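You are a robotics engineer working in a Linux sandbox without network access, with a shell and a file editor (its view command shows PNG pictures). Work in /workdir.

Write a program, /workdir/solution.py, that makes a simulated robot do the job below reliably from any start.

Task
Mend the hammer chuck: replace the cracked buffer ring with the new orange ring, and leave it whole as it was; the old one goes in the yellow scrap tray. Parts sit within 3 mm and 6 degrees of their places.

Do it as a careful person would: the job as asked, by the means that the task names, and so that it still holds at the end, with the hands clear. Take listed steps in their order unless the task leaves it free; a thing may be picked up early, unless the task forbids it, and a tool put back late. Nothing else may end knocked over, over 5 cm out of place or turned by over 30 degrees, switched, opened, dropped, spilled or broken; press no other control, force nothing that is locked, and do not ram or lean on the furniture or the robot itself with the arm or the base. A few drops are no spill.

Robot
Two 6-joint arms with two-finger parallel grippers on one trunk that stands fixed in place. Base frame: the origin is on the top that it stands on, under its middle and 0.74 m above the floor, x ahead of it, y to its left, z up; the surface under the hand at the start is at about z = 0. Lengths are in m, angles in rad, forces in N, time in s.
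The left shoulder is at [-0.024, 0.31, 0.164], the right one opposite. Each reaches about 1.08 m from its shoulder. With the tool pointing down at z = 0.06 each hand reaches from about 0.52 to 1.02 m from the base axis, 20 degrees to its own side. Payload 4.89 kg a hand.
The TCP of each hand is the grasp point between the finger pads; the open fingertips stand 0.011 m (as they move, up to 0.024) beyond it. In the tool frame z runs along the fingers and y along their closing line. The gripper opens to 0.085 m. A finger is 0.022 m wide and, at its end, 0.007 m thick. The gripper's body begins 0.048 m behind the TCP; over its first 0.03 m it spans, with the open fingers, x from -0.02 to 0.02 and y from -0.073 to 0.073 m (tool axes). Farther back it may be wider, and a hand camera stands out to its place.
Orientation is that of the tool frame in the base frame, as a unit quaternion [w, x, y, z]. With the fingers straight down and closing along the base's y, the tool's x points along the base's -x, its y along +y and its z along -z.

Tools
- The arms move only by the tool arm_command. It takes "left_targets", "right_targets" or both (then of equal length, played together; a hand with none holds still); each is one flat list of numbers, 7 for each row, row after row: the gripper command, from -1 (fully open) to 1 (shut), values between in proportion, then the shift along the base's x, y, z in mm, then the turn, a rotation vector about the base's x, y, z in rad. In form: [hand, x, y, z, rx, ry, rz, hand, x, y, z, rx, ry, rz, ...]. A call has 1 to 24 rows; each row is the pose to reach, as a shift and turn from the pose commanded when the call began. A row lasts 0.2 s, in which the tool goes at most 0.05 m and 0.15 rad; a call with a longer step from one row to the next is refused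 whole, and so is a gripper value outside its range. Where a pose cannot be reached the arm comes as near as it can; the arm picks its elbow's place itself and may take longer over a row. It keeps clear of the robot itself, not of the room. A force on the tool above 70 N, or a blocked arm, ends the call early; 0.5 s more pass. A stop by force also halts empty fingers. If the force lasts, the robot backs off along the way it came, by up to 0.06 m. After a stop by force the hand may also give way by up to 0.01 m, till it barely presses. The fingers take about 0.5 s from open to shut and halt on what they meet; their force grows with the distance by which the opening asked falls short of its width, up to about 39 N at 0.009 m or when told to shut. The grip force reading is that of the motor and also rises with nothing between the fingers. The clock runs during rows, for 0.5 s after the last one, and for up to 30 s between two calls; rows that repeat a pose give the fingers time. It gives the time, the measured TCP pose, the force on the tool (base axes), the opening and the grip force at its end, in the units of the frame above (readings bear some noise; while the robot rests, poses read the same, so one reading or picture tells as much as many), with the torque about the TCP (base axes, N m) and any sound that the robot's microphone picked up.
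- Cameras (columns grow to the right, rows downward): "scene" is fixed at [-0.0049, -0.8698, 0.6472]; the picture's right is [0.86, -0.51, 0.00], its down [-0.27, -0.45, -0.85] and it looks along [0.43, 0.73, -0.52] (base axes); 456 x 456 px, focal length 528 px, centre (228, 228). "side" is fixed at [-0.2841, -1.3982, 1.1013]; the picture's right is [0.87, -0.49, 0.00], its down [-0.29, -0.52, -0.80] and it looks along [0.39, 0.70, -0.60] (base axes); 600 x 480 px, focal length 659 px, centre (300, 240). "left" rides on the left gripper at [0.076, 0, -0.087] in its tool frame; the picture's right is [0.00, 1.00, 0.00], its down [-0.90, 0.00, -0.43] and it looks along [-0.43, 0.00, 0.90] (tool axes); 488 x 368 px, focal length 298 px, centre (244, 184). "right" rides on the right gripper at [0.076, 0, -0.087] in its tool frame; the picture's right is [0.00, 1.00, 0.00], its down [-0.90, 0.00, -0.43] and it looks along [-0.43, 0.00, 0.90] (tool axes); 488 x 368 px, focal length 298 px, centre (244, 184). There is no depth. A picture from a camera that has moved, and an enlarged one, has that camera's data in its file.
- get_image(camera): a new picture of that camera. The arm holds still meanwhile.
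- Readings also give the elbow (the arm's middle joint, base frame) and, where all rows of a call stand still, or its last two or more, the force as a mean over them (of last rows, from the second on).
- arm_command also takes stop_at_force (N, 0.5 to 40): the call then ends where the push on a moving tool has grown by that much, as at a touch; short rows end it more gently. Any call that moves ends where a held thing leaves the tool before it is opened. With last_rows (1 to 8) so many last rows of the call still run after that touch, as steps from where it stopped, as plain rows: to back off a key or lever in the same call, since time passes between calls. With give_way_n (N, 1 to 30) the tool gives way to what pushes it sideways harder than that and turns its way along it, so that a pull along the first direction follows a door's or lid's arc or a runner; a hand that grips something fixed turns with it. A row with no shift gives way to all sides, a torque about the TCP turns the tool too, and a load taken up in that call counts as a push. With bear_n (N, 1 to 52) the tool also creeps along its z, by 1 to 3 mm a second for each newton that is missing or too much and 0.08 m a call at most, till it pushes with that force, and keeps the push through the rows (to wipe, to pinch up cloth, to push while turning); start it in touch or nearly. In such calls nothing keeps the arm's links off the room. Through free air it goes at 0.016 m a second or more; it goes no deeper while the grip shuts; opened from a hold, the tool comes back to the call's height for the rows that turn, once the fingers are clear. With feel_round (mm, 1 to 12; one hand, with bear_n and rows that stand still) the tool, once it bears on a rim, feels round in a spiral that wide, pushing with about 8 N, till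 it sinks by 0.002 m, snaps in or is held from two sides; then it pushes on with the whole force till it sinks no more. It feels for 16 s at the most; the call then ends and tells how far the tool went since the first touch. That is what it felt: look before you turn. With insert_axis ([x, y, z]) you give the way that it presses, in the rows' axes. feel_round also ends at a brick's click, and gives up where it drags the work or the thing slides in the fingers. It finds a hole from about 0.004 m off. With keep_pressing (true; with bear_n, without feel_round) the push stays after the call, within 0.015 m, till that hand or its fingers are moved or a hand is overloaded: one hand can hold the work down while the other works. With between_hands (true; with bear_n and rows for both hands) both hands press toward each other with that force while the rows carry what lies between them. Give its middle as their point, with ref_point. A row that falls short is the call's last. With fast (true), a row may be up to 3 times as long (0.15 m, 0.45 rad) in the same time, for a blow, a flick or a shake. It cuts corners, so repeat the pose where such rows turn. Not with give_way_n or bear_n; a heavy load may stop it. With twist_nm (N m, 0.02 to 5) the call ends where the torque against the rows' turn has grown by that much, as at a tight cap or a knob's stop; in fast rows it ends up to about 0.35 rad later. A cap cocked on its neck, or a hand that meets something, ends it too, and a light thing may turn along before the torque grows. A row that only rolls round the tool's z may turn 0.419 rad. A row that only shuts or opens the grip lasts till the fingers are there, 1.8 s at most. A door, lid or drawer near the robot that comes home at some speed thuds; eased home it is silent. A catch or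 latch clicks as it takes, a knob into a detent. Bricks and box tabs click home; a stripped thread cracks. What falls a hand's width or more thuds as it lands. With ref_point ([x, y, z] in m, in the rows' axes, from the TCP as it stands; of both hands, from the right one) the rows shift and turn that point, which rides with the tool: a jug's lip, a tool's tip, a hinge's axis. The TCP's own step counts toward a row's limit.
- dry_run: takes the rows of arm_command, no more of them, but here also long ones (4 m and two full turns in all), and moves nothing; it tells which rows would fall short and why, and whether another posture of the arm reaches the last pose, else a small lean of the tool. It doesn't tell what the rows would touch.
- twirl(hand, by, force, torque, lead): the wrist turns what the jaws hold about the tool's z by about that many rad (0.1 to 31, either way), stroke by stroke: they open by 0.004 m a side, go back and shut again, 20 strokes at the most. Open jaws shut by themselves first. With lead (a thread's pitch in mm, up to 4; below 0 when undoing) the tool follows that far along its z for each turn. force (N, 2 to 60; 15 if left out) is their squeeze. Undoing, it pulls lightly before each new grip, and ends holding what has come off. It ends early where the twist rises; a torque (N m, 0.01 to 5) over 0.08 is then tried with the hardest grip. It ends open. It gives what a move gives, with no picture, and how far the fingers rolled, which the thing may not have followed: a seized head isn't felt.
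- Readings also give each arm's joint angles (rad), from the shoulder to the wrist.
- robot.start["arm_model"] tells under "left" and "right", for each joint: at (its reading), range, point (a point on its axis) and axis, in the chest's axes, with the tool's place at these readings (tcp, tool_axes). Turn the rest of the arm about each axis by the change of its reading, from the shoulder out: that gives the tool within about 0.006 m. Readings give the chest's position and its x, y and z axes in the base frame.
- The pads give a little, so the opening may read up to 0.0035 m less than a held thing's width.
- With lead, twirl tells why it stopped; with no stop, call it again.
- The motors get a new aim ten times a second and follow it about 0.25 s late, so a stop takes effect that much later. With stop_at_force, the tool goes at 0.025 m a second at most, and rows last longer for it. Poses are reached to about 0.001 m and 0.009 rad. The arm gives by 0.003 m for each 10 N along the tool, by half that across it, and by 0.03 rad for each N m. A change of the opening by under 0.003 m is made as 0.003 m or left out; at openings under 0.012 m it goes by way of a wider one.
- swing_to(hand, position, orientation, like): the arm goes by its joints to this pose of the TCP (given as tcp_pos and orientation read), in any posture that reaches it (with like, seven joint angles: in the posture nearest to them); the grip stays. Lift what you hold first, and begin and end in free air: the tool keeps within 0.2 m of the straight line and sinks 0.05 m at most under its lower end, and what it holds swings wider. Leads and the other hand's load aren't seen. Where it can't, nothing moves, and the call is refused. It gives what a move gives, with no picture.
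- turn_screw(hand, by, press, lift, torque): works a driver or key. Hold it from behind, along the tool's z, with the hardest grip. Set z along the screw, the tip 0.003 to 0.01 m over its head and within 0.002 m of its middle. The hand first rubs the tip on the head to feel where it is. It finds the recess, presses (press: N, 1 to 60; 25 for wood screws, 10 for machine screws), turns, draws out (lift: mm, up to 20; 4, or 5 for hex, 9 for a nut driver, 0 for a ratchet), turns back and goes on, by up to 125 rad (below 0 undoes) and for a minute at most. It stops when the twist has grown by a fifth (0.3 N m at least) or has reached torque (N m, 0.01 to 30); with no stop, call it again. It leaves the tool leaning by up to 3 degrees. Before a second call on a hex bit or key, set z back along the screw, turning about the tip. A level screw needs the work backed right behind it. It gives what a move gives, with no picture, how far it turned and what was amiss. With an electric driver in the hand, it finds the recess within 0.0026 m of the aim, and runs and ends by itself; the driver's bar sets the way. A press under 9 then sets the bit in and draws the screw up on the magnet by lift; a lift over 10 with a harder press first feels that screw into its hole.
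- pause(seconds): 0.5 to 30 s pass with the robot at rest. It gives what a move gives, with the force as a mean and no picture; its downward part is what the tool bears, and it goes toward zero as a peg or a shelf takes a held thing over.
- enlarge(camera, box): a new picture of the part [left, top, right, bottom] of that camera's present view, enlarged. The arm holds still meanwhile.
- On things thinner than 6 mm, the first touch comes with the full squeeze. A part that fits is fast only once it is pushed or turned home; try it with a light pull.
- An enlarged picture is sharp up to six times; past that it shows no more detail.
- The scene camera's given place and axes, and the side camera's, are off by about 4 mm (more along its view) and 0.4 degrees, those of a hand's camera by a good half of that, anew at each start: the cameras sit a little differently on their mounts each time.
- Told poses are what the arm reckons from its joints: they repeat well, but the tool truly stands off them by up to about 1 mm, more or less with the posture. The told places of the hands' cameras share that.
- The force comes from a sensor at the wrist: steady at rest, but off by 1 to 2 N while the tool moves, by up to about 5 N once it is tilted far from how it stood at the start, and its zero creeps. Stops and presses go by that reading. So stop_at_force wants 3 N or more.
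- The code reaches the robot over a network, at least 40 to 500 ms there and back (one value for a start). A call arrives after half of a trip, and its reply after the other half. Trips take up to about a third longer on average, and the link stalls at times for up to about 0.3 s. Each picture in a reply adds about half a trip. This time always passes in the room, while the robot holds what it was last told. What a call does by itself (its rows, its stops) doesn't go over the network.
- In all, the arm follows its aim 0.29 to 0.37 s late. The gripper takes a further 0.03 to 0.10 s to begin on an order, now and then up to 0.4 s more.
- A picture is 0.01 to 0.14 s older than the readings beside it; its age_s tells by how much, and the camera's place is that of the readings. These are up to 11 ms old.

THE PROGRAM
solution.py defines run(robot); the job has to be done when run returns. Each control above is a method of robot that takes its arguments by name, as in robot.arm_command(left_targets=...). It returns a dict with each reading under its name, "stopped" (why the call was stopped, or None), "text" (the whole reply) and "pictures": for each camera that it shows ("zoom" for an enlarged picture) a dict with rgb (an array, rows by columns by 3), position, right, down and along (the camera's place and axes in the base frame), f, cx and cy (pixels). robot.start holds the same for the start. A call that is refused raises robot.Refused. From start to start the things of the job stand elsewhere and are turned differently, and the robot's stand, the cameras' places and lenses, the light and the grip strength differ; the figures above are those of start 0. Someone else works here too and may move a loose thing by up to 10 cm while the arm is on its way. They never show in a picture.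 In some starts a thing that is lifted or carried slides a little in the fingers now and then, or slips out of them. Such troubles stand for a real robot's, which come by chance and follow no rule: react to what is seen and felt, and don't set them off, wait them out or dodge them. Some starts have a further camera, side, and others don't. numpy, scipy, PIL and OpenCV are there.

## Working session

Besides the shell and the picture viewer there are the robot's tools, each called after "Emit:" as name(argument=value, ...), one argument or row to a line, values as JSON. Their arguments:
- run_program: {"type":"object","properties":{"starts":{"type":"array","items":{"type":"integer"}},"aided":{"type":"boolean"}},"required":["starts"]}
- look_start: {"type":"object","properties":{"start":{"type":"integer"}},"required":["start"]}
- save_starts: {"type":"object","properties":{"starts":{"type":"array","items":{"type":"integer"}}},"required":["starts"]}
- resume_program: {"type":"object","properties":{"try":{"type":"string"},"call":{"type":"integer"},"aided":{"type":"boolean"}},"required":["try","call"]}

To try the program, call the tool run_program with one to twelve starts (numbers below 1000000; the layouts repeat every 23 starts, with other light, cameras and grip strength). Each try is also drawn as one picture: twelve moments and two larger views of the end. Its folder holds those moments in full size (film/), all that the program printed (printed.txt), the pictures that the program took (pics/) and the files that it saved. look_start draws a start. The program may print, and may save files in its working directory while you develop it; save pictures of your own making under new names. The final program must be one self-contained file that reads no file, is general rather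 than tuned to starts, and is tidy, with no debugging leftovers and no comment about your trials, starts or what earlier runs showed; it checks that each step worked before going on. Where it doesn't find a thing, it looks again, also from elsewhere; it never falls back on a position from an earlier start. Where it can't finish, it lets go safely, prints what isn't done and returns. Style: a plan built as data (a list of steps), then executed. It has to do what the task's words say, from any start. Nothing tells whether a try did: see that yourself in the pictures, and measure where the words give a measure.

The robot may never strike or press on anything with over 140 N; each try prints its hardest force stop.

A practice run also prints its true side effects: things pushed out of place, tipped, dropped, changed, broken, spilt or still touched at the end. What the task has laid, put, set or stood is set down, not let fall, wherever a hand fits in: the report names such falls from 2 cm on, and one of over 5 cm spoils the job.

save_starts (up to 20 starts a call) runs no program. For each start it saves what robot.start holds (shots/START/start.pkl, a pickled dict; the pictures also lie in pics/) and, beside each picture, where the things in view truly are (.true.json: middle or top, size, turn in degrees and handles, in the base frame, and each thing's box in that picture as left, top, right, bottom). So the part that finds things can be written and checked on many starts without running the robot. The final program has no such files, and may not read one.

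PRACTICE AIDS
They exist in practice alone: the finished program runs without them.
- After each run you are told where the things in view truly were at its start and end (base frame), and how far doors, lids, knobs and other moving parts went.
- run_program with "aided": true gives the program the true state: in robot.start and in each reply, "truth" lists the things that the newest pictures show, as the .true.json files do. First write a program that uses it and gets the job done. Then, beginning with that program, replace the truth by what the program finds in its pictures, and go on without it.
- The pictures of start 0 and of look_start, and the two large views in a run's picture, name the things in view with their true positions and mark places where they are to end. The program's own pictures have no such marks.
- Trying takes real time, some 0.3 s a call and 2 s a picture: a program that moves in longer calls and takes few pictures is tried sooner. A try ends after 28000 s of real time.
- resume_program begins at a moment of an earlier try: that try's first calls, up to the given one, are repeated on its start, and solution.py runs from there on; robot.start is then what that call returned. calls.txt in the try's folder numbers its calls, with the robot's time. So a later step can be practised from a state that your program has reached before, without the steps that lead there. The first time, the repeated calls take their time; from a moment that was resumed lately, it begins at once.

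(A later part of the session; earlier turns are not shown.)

View /workdir/runs/038_start32/film.png

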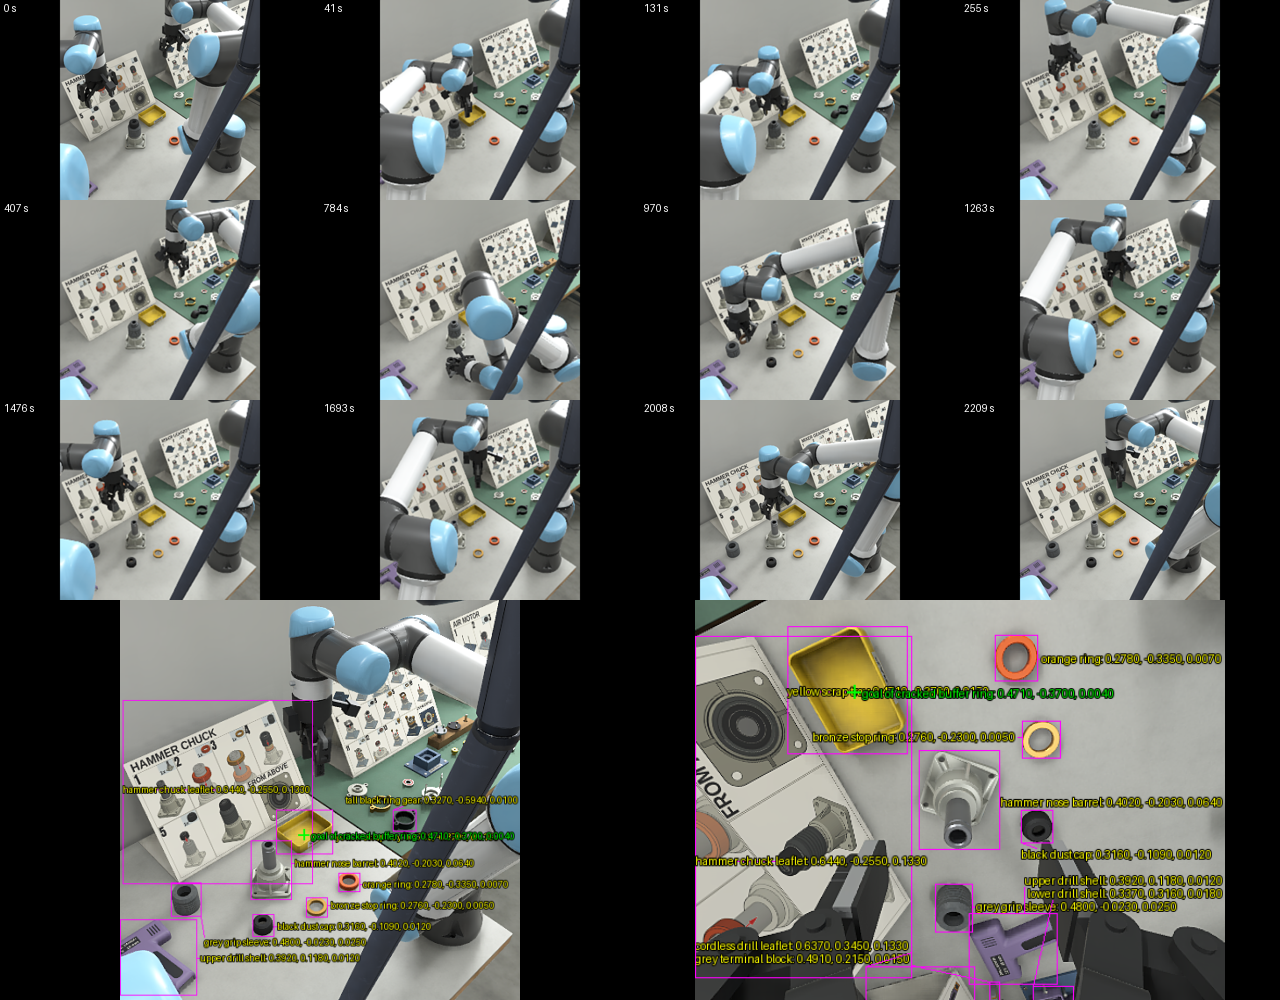

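```bash
cd /workdir && wc -l src/*.py && cat build.sh && cat src/c_job.py
```

```text
  356 src/a_vision.py
  262 src/b_arm.py
  716 src/c_job.py
   55 src/z_debug.py
   23 src/z_drop.py
 1412 total
#!/bin/bash
cd /workdir; cat src/a_vision.py src/b_arm.py src/c_job.py > clean.py
if [ "$1" = final ]; then cp clean.py solution.py; else cat clean.py src/z_debug.py > solution.py; fi
python3 -c "import ast;ast.parse(open('/workdir/solution.py').read())"; wc -l solution.py


# ---------------------------------------------------------------- the job

YAWS = np.arange(-np.pi, np.pi, np.pi / 12)
WORK_AREA = lattice((0.26, 0.5, 0), 0.004) + [0.34, -0.27, 0]
LOOK_AHEAD = 0.05   # a held part no longer hides what is under it once the hand is this far beyond
ATTEMPTS = 14


class Job:
    def __init__(self, robot):
        self.robot = robot
        self.arms = [Arm(robot, side) for side in ("right", "left")]
        self.arm = self.arms[1]         # the one at work
        self.parked = []
        self.fixed_cameras = [name for name in ("scene", "side") if name in robot.start["pictures"]]
        self.bench = Bench()
        self.stack = list(ASSEMBLED)    # what is known to be seated on the chuck, bottom first
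        self.where = {}                 # pose of each thing's foot, as last known
        self.unsure = set()             # things that have to be looked for again
        self.snapped = set()            # push fits that were heard to go home
        self.obstacles = []             # posts where the fingers met something during this step
        self.held = None                # the part in the hand
        self.hold = None                # its pose in the tool's axes
        self.unturned = 0.0             # the hand's yaw at which it is turned as it was at first
        self.turned = dict.fromkeys(MOVED, 0.0)   # how far each part was turned when it was last let go

    # ------------------------------------------------------------ where things are

    def model(self, name):
        return model_of(tuple(self.stack) if name == "barrel" else (name,))

    def middle(self, name):
        return place(self.where[name], self.model(name).middle)

    def from_spindle(self, name):
        return np.linalg.norm((self.middle(name) - self.middle("barrel"))[:2])

    def on_spindle(self, name):
        return self.from_spindle(name) < 0.012

    def in_tray(self, point):
        return "tray" in self.where and all(np.abs(place(np.linalg.inv(self.where["tray"]), point)[:2]) < (0.05, 0.035))

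    def floor_under(self, point):
        return np.array([*point[:2], TRAY_FLOOR if self.in_tray(point) else 0])

    def has_arrived(self, name, goal):
        if goal == "spindle":
            return name in self.stack and (name in self.snapped or not PARTS[name].snaps)
        low = self.where[name][2, 3] < 0.02
        if goal == "tray":
            return low and self.in_tray(self.middle(name))
        return (low and self.where[name][2, 2] > 0.99 and self.from_spindle(name) > 0.095
                and not self.in_tray(self.middle(name)))

    def record(self, name, frame):
        """Note where a thing is; the chuck takes its parts along."""
        if name == "barrel":
            if name in self.where:
                for part in [part for part in self.where if part != name and self.on_spindle(part)]:
                    self.where[part] = shifted(self.where[part], frame[:3, 3] - self.where[name][:3, 3])
            self.where.update({part: shifted(frame, UP * PARTS[part].seat) for part in self.stack})
            for arm in self.arms:
                arm.mind(frame[:3, 3])
        self.where[name] = frame
        self.unsure.discard(name)

    def posts(self, *but):
        """Upright cylinders (x, y, radius, top) round everything known, but for the named things."""
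        posts = self.obstacles + [post for arm in self.arms for post in arm.posts()[:1 if arm is self.arm else 2]]
        for name in self.where.keys() - {*but, self.held}:
            frame, part = self.where[name], PARTS[name]
            if name == "barrel":
                posts += [(*frame[:2, 3], *size) for size in ((0.06, 0.012), (0.04, 0.05), (0.015, part.height))]
            elif name == "tray":
                posts += [(*place(frame, np.array([x, y, 0]))[:2], 0.025, part.height)
                          for x in (-0.038, 0, 0.038) for y in (-0.023, 0.023)]
            else:
                points, middle = place(frame, self.model(name).edges), self.middle(name)
                posts.append((*middle[:2], np.linalg.norm((points - middle)[:, :2], axis=1).max(), points[:, 2].max()))
        return np.array(posts)

    # ------------------------------------------------------------ looking

    def mount_of(self, camera):
        mounts = [arm.mount for arm in self.arms if arm.side == camera and arm.mount is not None]
        return mounts[0] if mounts else np.eye(4)

    def picture(self, camera=None):
        camera = camera or self.arm.side
        picture = Picture(self.robot.get_image(camera=camera)["pictures"][camera], camera, self.mount_of(camera))
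        if camera not in self.fixed_cameras:
            self.bench.note(picture)
        return picture

    def close_up(self, picture, model, frame, margin):
        """An enlarged picture of a model at this pose; the picture itself if that is out of view."""
        middle = place(frame, model.middle)
        pixels = picture.project(place(frame, model.edges))
        border = margin * picture.scale(middle)
        box = np.clip([pixels.min(0) - border, pixels.max(0) + border], 0, picture.size).astype(int)
        if (box[1] - box[0]).min() < 20:
            return picture
        reply = self.robot.enlarge(camera=picture.camera, box=box.ravel().tolist())
        return Picture(reply["pictures"]["zoom"], picture.camera, self.mount_of(picture.camera), picture.bench)

    def sight(self, name, picture, guess):
        """Measure a thing that lies within a finger's width of a guess, maybe propped on something."""
        model = self.model(name)
        zoom = self.close_up(picture, model, guess, 0.022)
        floor, shifts = place(guess, model.middle) * [1, 1, 0], lattice((0.024, 0.024, 0), 0.0015)
        frames = zoom.scan(model, [model.lying(floor, rest) for rest in rests(name)], shifts)
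        if not frames:
            return None
        lies_flat = name != "tray" and abs(frames[0][2, 2]) > 0.9
        best = zoom.fit(model, frames[0], () if lies_flat else [UP])
        if name in MOVED and best.shape < 0.72:
            slants = np.arange(0.2, np.pi / 2 if PARTS[name].two_faced else np.pi, 0.28)
            fits = [zoom.fit(model, frame, frame[:3, :2].T) for slant in slants
                    for frame in zoom.scan(model, [model.lying(floor, tilt) for tilt in tilts(slant, 20)], shifts)]
            best = max([fit for fit in fits if fit.shape > best.shape + 0.06] or [best], key=lambda fit: fit.score)
        least = 0.62 if PARTS[name].drab and picture.camera not in self.fixed_cameras else 0.5
        return best if best.shape > least and best.score > (0.38 if name in MOVED else 0.22) else None

    def settled(self, name, sighting):
        """The sighted pose, moved along the line of sight onto the floor if it is about that low;
        None if the thing cannot be at such a height, and so is something of another size."""
        model, eye = self.model(name), sighting.eye[:3, 3]
        middle = place(sighting.frame, model.middle)
        floor = self.floor_under(middle) if name != "tray" else middle * [1, 1, 0]
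        height = sighting.frame[2, 3] - model.lying(floor, sighting.frame[:3, :3])[2, 3]
        distance = np.linalg.norm(middle - eye)
        doubt = 0.003 + 0.06 * distance ** 2
        if abs(height) < doubt * (1 if name in MOVED else 2):
            return shifted(sighting.frame, (middle - eye) * height / (eye[2] - middle[2]))
        return sighting.frame if 0 < height < 0.035 and name in MOVED else None

    def spot(self, name, picture, guess):
        sighting = self.sight(name, picture, guess)
        frame = sighting and self.settled(name, sighting)
        if frame is not None:
            self.record(name, frame)
        return frame is not None

    def candidates(self, name, picture):
        """The poses at which a thing seems to lie anywhere in a picture, the likeliest first."""
        model = self.model(name)
        frames = [model.lying(np.zeros(3), rest) for rest in rests(name)]
        sightings = [self.sight(name, picture, guess) for guess in picture.scan(model, frames, WORK_AREA, count=3)]
        frames = [self.settled(name, seen) for seen in sorted(filter(None, sightings), key=lambda seen: -seen.score)]
        return [frame for frame in frames if frame is not None]

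    def spot_anywhere(self, name, picture):
        frames = self.candidates(name, picture)
        if frames:
            self.record(name, frames[0])
        return bool(frames)

    def sight_on_spindle(self, name, zoom, chuck):
        """The best fit of a part that is threaded on the spindle at any height, or perched on its tip."""
        tip, model = PARTS["barrel"].height, model_of((name,), ("barrel",))
        heights = np.arange(PARTS[name].seat - 0.012, tip + 0.003, 0.001)
        fits = [zoom.fit(model, guess, slide=UP) for guess in zoom.scan(model, [chuck], heights[:, None] * UP)]
        if fits and fits[0].shape > 0.62 and fits[0].frame[2, 3] < chuck[2, 3] + tip - 0.015:
            return fits[0]
        fits += [zoom.fit(model, fit.frame, np.eye(3)[:2]) for fit in fits]
        model = self.model(name)
        frames = [model.centred(chuck[:3, 3] + UP * (tip + 0.002), tilt)
                  for tilt in [np.eye(3), *tilts(0.2), *tilts(0.4), *tilts(0.65)]]
        fits += [zoom.fit(model, guess, np.eye(3)[:2])
                 for guess in zoom.scan(model, frames, lattice((0.008, 0.008, 0.012), 0.002))]
        centred = [fit for fit in fits if np.linalg.norm((place(fit.frame, model.middle) - chuck[:3, 3])[:2]) < 0.011]
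        return max(centred, key=lambda fit: fit.score, default=None)

    def spot_on_spindle(self, name, picture):
        """Measure the chuck and a part on its spindle, which counts to the stack if it is seated."""
        part, below = PARTS[name], [other for other in self.stack if other != name]
        model = model_of(tuple(below), (name,))
        zoom = self.close_up(picture, model_of((*below, name)), self.where["barrel"], 0.016)
        guesses = zoom.scan(model, [self.where["barrel"]], lattice((0.015, 0.015, 0), 0.001))
        chuck = guesses and zoom.fit(model, guesses[0])
        if not chuck or chuck.shape < 0.55 or self.settled("barrel", chuck) is None:
            self.unsure.add("barrel")
            return False
        self.stack = below
        self.record("barrel", self.settled("barrel", chuck))
        seen = self.sight_on_spindle(name, zoom, chuck.frame)
        if not seen or seen.shape < 0.45 or seen.colour < 0.4 or part.drab and seen.score < 0.47:
            return False
        frame = shifted(seen.frame, self.where["barrel"][:3, 3] - chuck.frame[:3, 3])
        if abs(frame[2, 3] - self.where["barrel"][2, 3] - part.seat) < 0.003 and frame[2, 2] > 0.995:
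            self.stack.append(name)
            frame = shifted(self.where["barrel"], UP * part.seat)
        self.record(name, frame)
        return True

    def measure(self, name):
        """Measure a thing from where the hand is; tells whether it is in view."""
        picture = self.picture()
        self.unsure.add(name)
        if name in MOVED and self.on_spindle(name):
            return self.spot_on_spindle(name, picture)
        return self.spot(name, picture, self.where[name]) or self.spot_anywhere(name, picture)

    def go_over(self, name, height):
        """Bring a hand's camera over a thing: that of the arm at work, unless the other gets much nearer."""
        point = self.middle(name)
        views = {arm: arm.over(pose(point, attitude(arm.posture(pose(point, DOWN))[0])), height)
                 for arm in self.by_turn()}
        self.take_over(min(views, key=lambda arm: np.linalg.norm((views[arm][:3, 3] - point)[:2]) // 0.04))
        self.arm.travel(views[self.arm])

    def lookouts(self):
        """Bring the hand camera to one place after another from which it overlooks the bench."""
        for y, yaw in ((-0.12, -1.2), (-0.3, 0.0), (-0.5, 0.0), (-0.1, 0.3), (-0.4, -1.6), (-0.3, 1.2)):
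            frame = self.arm.over(pose([0.36, y, 0], attitude(yaw)), SURVEY_HEIGHT)
            if self.arm.reaches(frame) and self.arm.can_go(frame):
                self.arm.travel(frame)
                yield self.picture()

    def overviews(self):
        """Pictures from every camera, and from one place after another."""
        yield from map(self.picture, self.fixed_cameras)
        for arm in self.by_turn():
            self.take_over(arm)
            yield from self.lookouts()

    def search(self, name):
        """Look for a thing everywhere, and make sure of it from above."""
        for picture in self.overviews():
            for frame in self.candidates(name, picture):
                self.record(name, frame)
                with suppress(Trouble):
                    self.go_over(name, SURVEY_HEIGHT)
                    if self.measure(name):
                        return
        self.unsure.add(name)
        raise Trouble(f"the {name} is nowhere to be seen")

    def locate(self, name):
        """Measure a thing. If it is not in view, look at the spindle, round it, and then everywhere."""
        if self.measure(name):
            return
        for _ in range(2 if name in MOVED else 0):
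            if "barrel" in self.unsure:
                self.locate("barrel")
            self.go_over("barrel", TRAVEL_HEIGHT)
            picture = self.picture()
            if self.spot_on_spindle(name, picture) or self.spot_anywhere(name, picture):
                return
            if "barrel" not in self.unsure:
                break
        self.search(name)

    def calibrate(self, name):
        """Find how the hand camera sits on its mount, from views of one thing from all round."""
        arm, model, views = self.arm, self.model(name), []
        heading = arm.posture(arm.tool)[0]
        for offset, beyond in ((0, 0), (-1.1, 0.05), (-2.3, 0), (1.1, 0.05), (2.3, 0)):
            frame = arm.over(pose(self.middle(name) + turn(UP * (heading + offset)) @ [beyond, 0, 0],
                                  attitude(heading + offset)))
            if arm.reaches(frame) and clearance([frame], arm.opening, self.posts()) > 0.01 and arm.can_go(frame):
                arm.travel(frame)
                views.append(self.sight(name, self.picture(), self.where[name]))
        views = [view for view in views if view]
        if len(views) < 2:
            raise Trouble(f"the {name} could not be seen from several sides")
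        seen = [place(np.linalg.inv(view.eye) @ view.frame, model.middle) for view in views]

        def misses(x):
< truncated lines 284-412 >
...hift = self.where[target][:3, 3] - before[:3, 3]
            turned = np.abs(self.where[target][:3, :3] - before[:3, :3]).max()
            if np.linalg.norm(shift) < 0.006 and turned < 0.06:
                if self.arm.mount is not None or self.held:
                    return [shifted(way[0], shift * [1, 1, 0])] + [shifted(frame, shift) for frame in way[1:]]
                self.calibrate("barrel" if self.on_spindle(target) else target)
        raise Trouble(f"the {target} could not be measured at rest")

    def free_spots(self, name, arms):
        """Bare places near the chuck, with room for the part and the fingers, that these arms reach."""
        room = self.bench.room(self.posts(name)) - PARTS[name].radius
        distance = np.linalg.norm(self.bench.points - self.where["barrel"][:3, 3], axis=-1)
        usable = (room > 0.012) & (distance > 0.105)
        cost = (distance - 5 * np.minimum(room, 0.045))[usable]
        for point in self.bench.points[usable][np.argsort(cost)]:
            heights = [point + [x, y, z] for x, y in ((0.012, 0), (-0.012, 0), (0, -0.012)) for z in (0.02, 0.15)]
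            if all(arm.reaches(pose(p, attitude(arm.posture(pose(p, DOWN))[0]))) for arm in arms for p in heights):
                yield point

    # ------------------------------------------------------------ handling

    def by_turn(self):
        return sorted((arm for arm in self.arms if not arm.folded), key=lambda arm: arm is not self.arm)

    def take_over(self, arm):
        """Let this arm work; the other one keeps out of its way."""
        for other in self.arms:
            if other is not arm and other not in self.parked:
                other.park()
        self.arm, self.parked = arm, [other for other in self.arms if other is not arm]

    def bringers(self, name, goal):
        """The arms that can take a part to its goal."""
        into = "barrel" if goal == "spindle" else goal
        arms = [arm for arm in self.by_turn()
                if goal == "bench" or self.ways(arm, name, self.deliveries(name, goal, arm), into)]
        if not arms:
            self.unsure.add(into)
            raise Trouble(f"neither hand can get to the {goal}")
        return arms

    def pick(self, name, firmly):
        """Grip a part and lift it. A soft one is squashed only once it is clear, and only if firmly."""
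        arm, part = self.arm, PARTS[name]
        arm.jaws(2 * part.radius + 0.014)
        _, above, low = self.approach(name, name, lambda: self.grips(name))
        on_spindle, before = self.on_spindle(name), self.middle(name)
        if not on_spindle:
            self.reach_down(above, 0.005)
            if not self.measure(name) or np.linalg.norm(self.middle(name) - before) > 0.005:
                raise Trouble("it is no longer under the hand")
            low = shifted(low, (self.middle(name) - before) * [1, 1, 0])
        arm.glide(at_height(low, above[2, 3]))
        self.reach_down(low, 0.003)
        self.grip(name, part.grip - part.snug * (0.5 if on_spindle else 1))
        if on_spindle:
            self.draw_off(low)
        arm.rise()
        carrying = 0 if firmly else part.grip - part.snug
        if carrying < arm.opening:
            arm.jaws(carrying)
        self.look_in_hand()

    def grip(self, name, opening):
        arm, part = self.arm, PARTS[name]
        arm.jaws(opening)
        if not -0.005 - part.snug < arm.width - 2 * part.radius < 0.005:
            arm.jaws(2 * part.radius + 0.014)
            raise Trouble("the fingers did not close on it")
        self.held, self.hold = name, np.linalg.inv(arm.tool) @ self.where[name]
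        self.unturned = yaw_and_tilt(arm.tool)[0] - self.turned[name]
        self.stack = [other for other in self.stack if other != name]
        self.snapped.discard(name)

    def pulls_clear(self, force):
        """Pull the held part up off the spindle. If it sticks or the chuck comes along, go back down."""
        arm, low = self.arm, self.arm.tool
        if not arm.feel(at_height(low, TRAVEL_HEIGHT), force) and arm.load < 7:
            return True
        arm.feel(low, 20)
        return False

    def draw_off(self, low):
        """Take the held part off the spindle, gripping again a little higher if it does not come."""
        name, part, opening = self.held, PARTS[self.held], self.arm.opening
        for higher in (0.002, 0.004, None):
            if self.pulls_clear(part.push):
                return
            self.held = None
            self.arm.jaws(2 * part.radius + 0.014)
            if higher:
                self.arm.glide(shifted(low, UP * higher))
                self.grip(name, opening)
        raise Trouble("it sticks on the spindle")

    def reach_down(self, goal, step):
        """Lower the open hand; where the fingers meet something, they keep away for the rest of the step."""
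        arm = self.arm
        if arm.feel(goal, 7, step) and arm.tool[2, 3] > goal[2, 3] + 0.003:
            tips = place(arm.tool, np.array([[0, side * (arm.opening / 2 + 0.007), FINGER_REACH] for side in (-1, 1)]))
            self.obstacles += [(x, y, 0.001, z) for x, y, z in tips if z < 0.05]
            raise Trouble("the fingers met something on the way down")

    def at_spindle(self):
        """Whether the fingers are down round the spindle, where they may have closed on the chuck itself."""
        x, y, z = self.arm.tool[:3, 3] - self.where["barrel"][:3, 3]
        return np.hypot(x, y) < 0.04 and z < PARTS["barrel"].height + FINGER_REACH + 0.003

    def fingers_empty(self):
        return self.arm.width < PARTS[self.held].radius

    def check_hold(self):
        """See that the part sits well enough in the fingers to be threaded on."""
        self.look_in_hand()
        if abs(self.upright_lean()) > 0.12 or self.hold[2, 3] > PARTS[self.held].depth + 0.005:
            raise Trouble("it sits badly in the fingers")

    def let_go(self, wider=0.012):
        """Open the fingers and lift them clear."""
        name, self.held = self.held, None
        self.where[name] = self.arm.tool @ self.hold
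        self.turned[name] = yaw_and_tilt(self.arm.tool)[0] - self.unturned
        self.arm.jaws(2 * PARTS[name].radius + wider)
        self.arm.rise()

    def lower(self, way, floor):
        """Go down a way till the held part rests, and let it go there."""
        arm, (hover, above, low) = self.arm, way
        arm.glide(hover)
        if not arm.feel(above, 8, 0.005):
            arm.feel(off_the_floor(shifted(low, -UP * 0.008), floor - 0.002), 4, 0.002)
        if arm.tool[2, 3] > low[2, 3] + 0.018:
            self.obstacles.append((*low[:2, 3], 0.01, 0.001))
            raise Trouble("something lies where it was to be set down")
        self.let_go(0.012 if floor == 0 else 0.008)

    def set_aside(self, arms):
        name, tried = self.held, []
        for round_ in range(2):
            for point in self.free_spots(name, arms):
                if len(tried) < 6 * (round_ + 1) and all(np.linalg.norm(point - other) > 0.03 for other in tried):
                    tried.append(point)
                    try:
                        view, way = self.choose(name, self.settings(name, point))
                    except Trouble:
                        continue
                    self.arm.travel(view)
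                    if self.bench.confirm(self.picture(), point, PARTS[name].radius + 0.01):
                        return self.lower(way, 0)
            list(self.lookouts())
        raise Trouble("there is no free place on the bench")

    def discard(self):
        name = self.held
        way = self.approach("tray", name, lambda: self.deliveries(name, "tray", self.arm), "tray")
        self.unsure.add("tray")
        self.lower(way, TRAY_FLOOR)

    def slide_on(self):
        """Thread the held part onto the spindle and press it onto its seat."""
        arm, name, part = self.arm, self.held, PARTS[self.held]
        self.check_hold()
        low = self.approach("barrel", name, lambda: self.deliveries(name, "spindle", arm), "barrel")[-1]
        self.check_hold()
        rotation = attitude(yaw_and_tilt(low)[0], self.upright_lean() * (abs(self.upright_lean()) > 0.03))
        tip = self.where["barrel"][:3, 3] + UP * PARTS["barrel"].height
        poised = pose(tip + UP * 0.008 - rotation @ self.hold[:3, 3], rotation)
        if not arm.reaches(poised):
            raise Trouble("it sits badly in the fingers")
        for goal in (at_height(poised, TRAVEL_HEIGHT), poised, poised):
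            arm.glide(goal)
        if part.snug:
            with suppress(Slipped):   # the tip pushes it deeper into the fingers, which then let it round out
                arm.feel(shifted(poised, -UP * 0.019), 12, 0.002)
            arm.jaws(part.grip)
        if part.grip:
            self.work_over(tip)
            arm.jaws(0)
        if arm.width < 2 * part.radius - 0.005:
            self.let_go()
        else:
            self.press_down(tip)

    def work_over(self, tip):
        """Coax a lightly held part over the spindle's tip, till its middle is past. Off to the side
        it tips towards its overhang; off along the closing line it stays behind, level."""
        arm, middle = self.arm, self.model(self.held).middle
        nudges, before = [0.001, -0.002, 0.003], self.hold[2, 3]
        for _ in range(9):
            self.look_in_hand()
            part = arm.tool @ self.hold
            to_go = place(part, middle)[2] - tip[2] + 0.0055
            slant = np.linalg.norm(part[:2, 2])
            if to_go < 0.0015 and slant < 0.075:
                return
            if slant > 0.4 or self.hold[2, 3] < 0.01:
                break
            if slant > 0.06:
                aside = -unit(part[:3, 2] * [1, 1, 0]) * min(0.012 * slant, 0.002)
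            elif before - self.hold[2, 3] > 0.0025 and nudges:
                aside = nudges.pop(0) * arm.tool[:3, 1]
            else:
                aside = np.zeros(3)
            step = np.clip(to_go, 0.002, 0.004 if aside.any() else 0.006 + max(0, part[2, 3] - tip[2]))
            before = self.hold[2, 3]
            arm.follow([shifted(arm.tool, aside - UP * down) for down in np.linspace(0, step, 8)], stop_at_force=6)
        raise Trouble("it does not go over the tip of the spindle")

    def press_down(self, tip):
        """Push the held part down the spindle and let it go; a hard one that stays on top is taken back."""
        arm, name, part = self.arm, self.held, PARTS[self.held]
        arm.heard_snap = False
        seated = self.where["barrel"][2, 3] + part.seat + max(self.hold[2, 3], FINGER_REACH)
        beyond = seated - 0.006 - 0.0005 * part.push
        touched = arm.feel(at_height(arm.tool, beyond), part.push, 0.002)
        if arm.tool[2, 3] > seated + 0.006 and not part.grip:
            arm.follow([arm.tool] * 2, bear_n=10, feel_round=3)
            touched = arm.feel(at_height(arm.tool, beyond), part.push, 0.002)
            on_top = place(arm.tool @ self.hold, self.model(name).middle)[2] > tip[2] - 0.008
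            if on_top and self.pulls_clear(10):
                raise Trouble("it does not slide onto the spindle")
        if not touched:
            raise Trouble("the spindle was not under it")
        self.let_go()
        if arm.heard_snap:
            self.snapped.add(name)

    def carry(self, name, goal):
        """Take a part one leg nearer to its goal: by way of the bench if one hand cannot do it all."""
        takers = [arm for arm in self.by_turn() if self.ways(arm, name, self.grips(name))]
        if not takers:
            self.obstacles = []
            raise Trouble("neither hand can get to it")
        bringers = self.bringers(name, goal)
        arm = ([arm for arm in takers if arm in bringers] + takers)[0]
        self.take_over(arm)
        self.pick(name, firmly=goal != "spindle" or arm not in bringers)
        if arm not in bringers:
            self.set_aside([arm, bringers[0]])
        elif goal == "tray":
            self.discard()
        elif goal == "bench":
            self.set_aside([arm])
        else:
            self.slide_on()

    def empty_hand(self):
        """Lift the hand clear, and set down what it may still be holding after a mishap."""
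        arm = self.arm
        if self.held and self.at_spindle() and (arm.width < SPINDLE_WIDTH + 0.004 or not self.pulls_clear(8)):
            self.let_go()
        arm.rise()
        if self.held:
            arm.jaws(0)
            if self.fingers_empty():
                return self.let_go()
            with suppress(Trouble):
                self.look_in_hand()
            self.set_aside([arm])

    def bring(self, name, goal):
        """Do one step of the plan, and see that it is done."""
        self.obstacles = []
        for attempt in range(ATTEMPTS):
            try:
                if attempt:
                    self.empty_hand()
                    for thing in sorted(self.unsure & {"barrel", "tray"}) + [name]:
                        self.locate(thing)
                    if self.has_arrived(name, goal):
                        return
                self.carry(name, goal)
            except Trouble as trouble:
                print(f"{name}: {trouble}")
        raise Trouble(f"the {name} could not be brought to the {goal}")

    def survey(self):
        """Find the chuck, the new ring and the tray, and map the bench round them."""
        for name in ("barrel", "orange ring", "tray"):
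            any(self.spot_anywhere(name, self.picture(camera)) for camera in self.fixed_cameras)
        if "barrel" not in self.where:
            self.search("barrel")

        def reached(arm):
            return sum(weight * arm.reaches(pose(self.where[name][:3, 3] + UP * height, DOWN))
                       for name, height, weight in (("barrel", TRAVEL_HEIGHT, 3), ("orange ring", 0.02, 1), ("tray", 0.03, 1))
                       if name in self.where)

        self.take_over(max(self.arms, key=reached))
        for picture in islice(self.lookouts(), 3):
            for name in {"orange ring", "tray"} - self.where.keys():
                self.spot_anywhere(name, picture)
        for name in {"orange ring", "tray"} - self.where.keys():
            self.search(name)

    def finish(self):
        """Set down whatever is still held, and take the hand clear."""
        for _ in range(3):
            try:
                self.empty_hand()
                return self.arm.rise(SURVEY_HEIGHT)
            except Trouble as trouble:
                print(f"The hand could not be taken clear: {trouble}")


def run(robot):
    job, steps = Job(robot), list(PLAN)
    try:
        job.survey()
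        while steps:
            job.bring(*steps[0])
            steps.pop(0)
        print("The chuck is mended and the cracked ring lies in the scrap tray.")
    except Trouble as trouble:
        print(f"Stopped: {trouble}. Not done:", ", ".join(f"{name} to the {goal}" for name, goal in steps))
    job.finish()
```

```bash
cd /workdir && cat src/b_arm.py
```

```text
class Bench:
    """A map of where the bench top has been seen to be bare."""

    CELL = 0.005

    def __init__(self):
        x, y = np.meshgrid(np.arange(0, 0.68, self.CELL), np.arange(-0.8, 0.3, self.CELL), indexing="ij")
        self.points = np.dstack([x, y, 0 * x])
        self.bare = np.zeros(x.shape, np.uint8)

    def plain_in(self, picture):
        tones = picture.tones - picture.bench
        slope = np.hypot(*np.gradient(cv2.GaussianBlur(tones[..., 2], (0, 0), 1.2)))
        chroma = np.abs(cv2.blur(tones[..., :2], (5, 5))).max(-1)
        plain = (chroma < 0.075) & (tones[..., 2] > -0.6) & (slope < 0.022)
        plain = cv2.erode(plain.astype(np.float32), np.ones((3, 3)))
        return (picture.sample(plain, self.points) > 0.9).astype(np.uint8)

    def note(self, picture):
        """Add the wide plain patches of a picture; narrow ones may be paper or a thing's face."""
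        disc = cv2.getStructuringElement(cv2.MORPH_ELLIPSE, (13, 13))
        self.bare |= cv2.morphologyEx(self.plain_in(picture), cv2.MORPH_OPEN, disc, borderValue=0)

    def confirm(self, picture, spot, radius):
        """Whether a spot is still bare; the map takes the answer over."""
        inside = np.linalg.norm(self.points - spot, axis=-1) < radius
        still_bare = self.plain_in(picture)[inside].mean() > 0.97
        self.bare[inside] = still_bare
        return still_bare

    def gap_to(self, posts):
        gap = np.full(self.bare.shape, np.inf)
        for x, y, radius, _ in posts:
            gap = np.minimum(gap, np.linalg.norm(self.points - [x, y, 0], axis=-1) - radius)
        return gap

    def room(self, posts):
        """For each cell, the distance to the nearest thing or unseen place."""
        return np.minimum(cv2.distanceTransform(self.bare, cv2.DIST_L2, 5) * self.CELL, self.gap_to(posts))

    def strangers(self, posts):
        """Posts for whatever else may stand on the bench: the wider a patch, the taller."""
        unknown = (self.bare == 0) & (self.gap_to(posts) > 0.02)
        tops = np.minimum(2 * cv2.distanceTransform(unknown.astype(np.uint8), cv2.DIST_L2, 5) * self.CELL, 0.15)
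        cells = np.dstack([self.points[..., :2], np.full(tops.shape, 2 * self.CELL), tops])
        return cells[::3, ::3][unknown[::3, ::3]]


# ---------------------------------------------------------------- the arms

DOWN = np.diag([-1.0, 1.0, -1.0])   # fingers straight down, hand camera on the robot's side
TRAVEL_HEIGHT = 0.19                # the TCP and any held part clear the chuck
SURVEY_HEIGHT = 0.33
WIDE_OPEN = 0.085
FINGER_REACH = 0.0215               # from the TCP to the fingertips, at the width of a ring
PAD = 0.0165                        # from the TCP to where the pads meet a part
LEAN_RANGE = (-0.55, 1.06)          # about the closing line; below it the camera meets the bench


class Trouble(Exception):
    """A step went wrong in a way that another look and another attempt may put right."""


class Slipped(Trouble):
    """The held part has left the fingers."""


def attitude(yaw, lean=0.0, tilt=(0, 0, 0)):
    return turn(tilt) @ turn(UP * yaw) @ DOWN @ turn([0, lean, 0])


def yaw_and_tilt(frame):
    tilt = swing(-UP, frame[:3, 2])
    level = turn(-tilt) @ frame[:3, :3] @ DOWN
    return np.arctan2(level[1, 0], level[0, 0]), tilt


def off_the_floor(tool, floor):
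    """The tool pose, raised if need be so that no fingertip touches the floor."""
    tips = place(tool, np.array([[x, y, FINGER_REACH] for x in (-0.011, 0.011) for y in (-0.031, 0.031)]))
    return shifted(tool, UP * max(0, floor + 0.001 - tips[:, 2].min()))


def clearance(tools, opening, posts):
    """The least gap between the hand, at any of these poses, and posts (x, y, radius, top)."""
    half = opening / 2
    balls = np.array([(0, 0, -0.085, 0.04), (0, 0, -0.14, 0.045), (0, 0, -0.242, 0.06)] + [
        (x, side * y, z, radius) for side in (-1, 1) for x, y, z, radius in (
            (0, half + 0.001, 0.011, 0.01), (0, half + 0.008, -0.022, 0.016), (0, 0.05, -0.063, 0.024),
            (0.076, 0.012, -0.1, 0.028))])
    centres = np.vstack([place(tool, balls[:, :3]) for tool in tools])[:, None]
    beside = np.linalg.norm(centres[..., :2] - posts[:, :2], axis=-1) - posts[:, 2]
    over = centres[..., 2] - posts[:, 3]
    gaps = np.hypot(np.maximum(beside, 0), np.maximum(over, 0)) + np.minimum(np.maximum(beside, over), 0)
    return (gaps - np.tile(balls[:, 3], len(tools))[:, None]).min(initial=1.0)


class Arm:
    WRIST, OFFSET, LINK = 0.242, 0.134, 0.1   # wrist behind the TCP, beside the arm's plane, last link
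    SPAN = (0.17, 0.803)                      # from the shoulder to the end of the forearm
    PARKS = {"left": (-0.45, 0.4, 0.36), "right": (-2.5, 0.45, 0.4)}   # bearing, radius, height

    def __init__(self, robot, side):
        self.robot, self.side, self.reading = robot, side, robot.start
        self.sign = 1 if side == "right" else -1
        self.shoulder = np.add(robot.start["chest position"], robot.start["arm_model"][side]["point"][0])
        self.opening = WIDE_OPEN
        self.heard_snap = False
        self.mount = None            # how the hand camera truly sits, once that is measured
        self.headings = (-2.9, 2.9)
        self.folded = abs(wrap(self.posture(self.tool)[0] - self.heading)) > 0.5   # reaches over its back

    @property
    def tool(self):
        w, x, y, z = self.reading[f"{self.side}_orientation"]
        return pose(self.reading[f"{self.side}_tcp_pos"], Rotation.from_quat([x, y, z, w]).as_matrix())

    @property
    def heading(self):
        return self.sign * self.reading[f"{self.side}_joint angles"][0]

    @property
    def width(self):
        return self.reading[f"{self.side}_grip_width"]

    @property
    def load(self):
        return -self.reading[f"{self.side}_force"][2]

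    def posts(self):
        """The arm's foot and its shoulder housing, which stands out to one side."""
        housing = self.shoulder + turn(UP * self.heading) @ [0, 0.14 * self.sign, 0]
        return [(*self.shoulder[:2], 0.08, 0.25), (*housing[:2], 0.07, 0.25)]

    def mind(self, chuck):
        """Keep the shoulder housing from sweeping over a chuck that stands close by."""
        x, y, _ = chuck - self.shoulder
        barred = np.arctan2(y, x) - self.sign * np.pi / 2
        if np.hypot(x, y) > 0.24:
            self.headings = (-2.9, 2.9)
        elif self.heading > barred:
            self.headings = (min(barred + 0.9, self.heading), 2.9)
        else:
            self.headings = (-2.9, max(barred - 0.9, self.heading))

    def posture(self, frame):
        """Heading of the arm's plane, span of its two long links, and the wrist's radius."""
        wrist = frame[:3, 3] - self.WRIST * frame[:3, 2] - self.shoulder
        radius = np.hypot(*wrist[:2])
        heading = np.arctan2(wrist[1], wrist[0]) - self.sign * np.arcsin(self.OFFSET / max(radius, self.OFFSET))
        across = np.array([-np.sin(heading), np.cos(heading), 0])
        end = wrist - self.sign * self.OFFSET * across - self.LINK * unit(np.cross(frame[:3, 2], across))
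        return heading, np.linalg.norm(end), radius

    def reaches(self, frame):
        heading, span, radius = self.posture(frame)
        return (not self.folded and radius > 0.21 and self.SPAN[0] < span < self.SPAN[1]
                and self.headings[0] <= heading <= self.headings[1]
                and abs(wrap(yaw_and_tilt(frame)[0] - heading)) < 2.8)

    def over(self, frame, height=TRAVEL_HEIGHT):
        """The upright pose at a height over this one, or as near to it as the arm reaches."""
        out = (frame[:3, 3] - self.shoulder) * [1, 1, 0]
        farthest = np.hypot(self.OFFSET, self.LINK + np.sqrt(
            (self.SPAN[1] - 0.002) ** 2 - (height + self.WRIST - self.shoulder[2]) ** 2))
        position = self.shoulder + unit(out) * np.clip(np.linalg.norm(out), 0.23, farthest)
        return pose([*position[:2], height], attitude(yaw_and_tilt(frame)[0]))

    def arc(self, start, goal, step):
        """Poses from start to goal, round the shoulder and without winding the wrist up."""
        def polar(frame):
            x, y, _ = frame[:3, 3] - self.shoulder
            heading, (yaw, tilt) = self.posture(frame)[0], yaw_and_tilt(frame)
            return np.array([np.arctan2(y, x), np.hypot(x, y), frame[2, 3], heading + wrap(yaw - heading), *tilt])

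        first, last = polar(start), polar(goal)
        change = last - first
        length = np.linalg.norm(change[:3] * [max(first[1], last[1]), 1, 1])
        count = int(max(length / step, (abs(change[3]) + np.linalg.norm(change[4:])) / 0.12)) + 1
        return [pose([*(self.shoulder[:2] + radius * np.array([np.cos(bearing), np.sin(bearing)])), z],
                     attitude(yaw, tilt=tilt))
                for bearing, radius, z, yaw, *tilt in np.linspace(first, last, count + 1)[1:]]

    def route(self, goal):
        """Up, across at a safe height, and down to the goal."""
        height = max(self.tool[2, 3], goal[2, 3], TRAVEL_HEIGHT)
        corners = [self.tool, self.over(self.tool, height), self.over(goal, height), goal]
        return [frame for ends in zip(corners, corners[1:]) for frame in self.arc(*ends, 0.03)]

    def rows(self, frames):
        start, hand = self.tool, np.clip(1 - 2 * self.opening / WIDE_OPEN, -1, 1)
        values, twist = [], np.zeros(3)
        for frame in frames:
            short = Rotation.from_matrix(frame[:3, :3] @ start[:3, :3].T).as_rotvec()
            twist = min(short, short - 2 * np.pi * unit(short), key=lambda way: np.linalg.norm(way - twist))
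            values += [hand, *(1000 * (frame[:3, 3] - start[:3, 3])), *twist]
        return {f"{self.side}_targets": [float(value) for value in values]}

    def can_go(self, goal, then=()):
        """Whether the robot itself finds the way to a goal, and the poses after it, within reach."""
        route = self.route(goal)
        frames = route[::-(len(route) // 16 + 1)][::-1] + list(then)
        try:
            return "fall short" not in self.robot.dry_run(**self.rows(frames))["text"]
        except self.robot.Refused:
            return False

    def follow(self, frames, **options):
        """Move through the poses; tells whether a touch ended the move."""
        for first in range(0, len(frames), 22):
            leg = frames[first:first + 22]
            try:
                self.reading = self.robot.arm_command(**self.rows(leg + leg[-1:]), **options)
            except self.robot.Refused as refusal:
                raise Trouble(f"the move was refused: {refusal}") from refusal
            self.heard_snap |= any(line.startswith("heard") and "snap" in line
                                   for line in self.reading["text"].splitlines())
            reason = self.reading["stopped"]
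            if reason and "left the tool" in reason:
                raise Slipped("it slipped out of the fingers")
            if reason and "stop_at_force" in options and "force" in reason:
                return True
            if reason:
                raise Trouble(reason)
        return False

    def glide(self, goal, step=0.015):
        self.follow(self.arc(self.tool, goal, step))

    def feel(self, goal, force, step=0.004):
        """Move slowly; tells whether a touch of this force came before the goal."""
        step = max(step, np.linalg.norm(goal[:3, 3] - self.tool[:3, 3]) / 20)
        return self.follow(self.arc(self.tool, goal, step), stop_at_force=force)

    def travel(self, goal):
        self.follow(self.route(goal))
        if np.linalg.norm(self.tool[:3, 3] - goal[:3, 3]) > 0.01:
            raise Trouble(f"the {self.side} arm fell short")

    def rise(self, height=TRAVEL_HEIGHT):
        """Straight up for as far as the arm reaches, then upright to this height."""
        lifts = np.arange(height - self.tool[2, 3], 0, -0.01)
        lifted = [frame for frame in (shifted(self.tool, UP * lift) for lift in lifts) if self.reaches(frame)]
        for goal in lifted[:1] + [self.over(self.tool, max(height, self.tool[2, 3]))]:
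            if not np.allclose(goal, self.tool, atol=0.005):
                self.glide(goal, 0.01)

    def jaws(self, opening):
        self.opening = opening
        with suppress(Slipped):   # a soft part that gives way can read as a lost one
            self.follow([self.tool] * 2)

    def park(self):
        """Get out of the other arm's way."""
        if not self.folded:
            bearing, radius, height = self.PARKS[self.side]
            aside = self.sign * np.arcsin(self.OFFSET / radius)
            bearing = np.clip(bearing - aside, *self.headings) + aside
            position = self.shoulder + turn(UP * bearing) @ [radius, 0, 0]
            self.travel(pose([*position[:2], height], attitude(bearing)))
```

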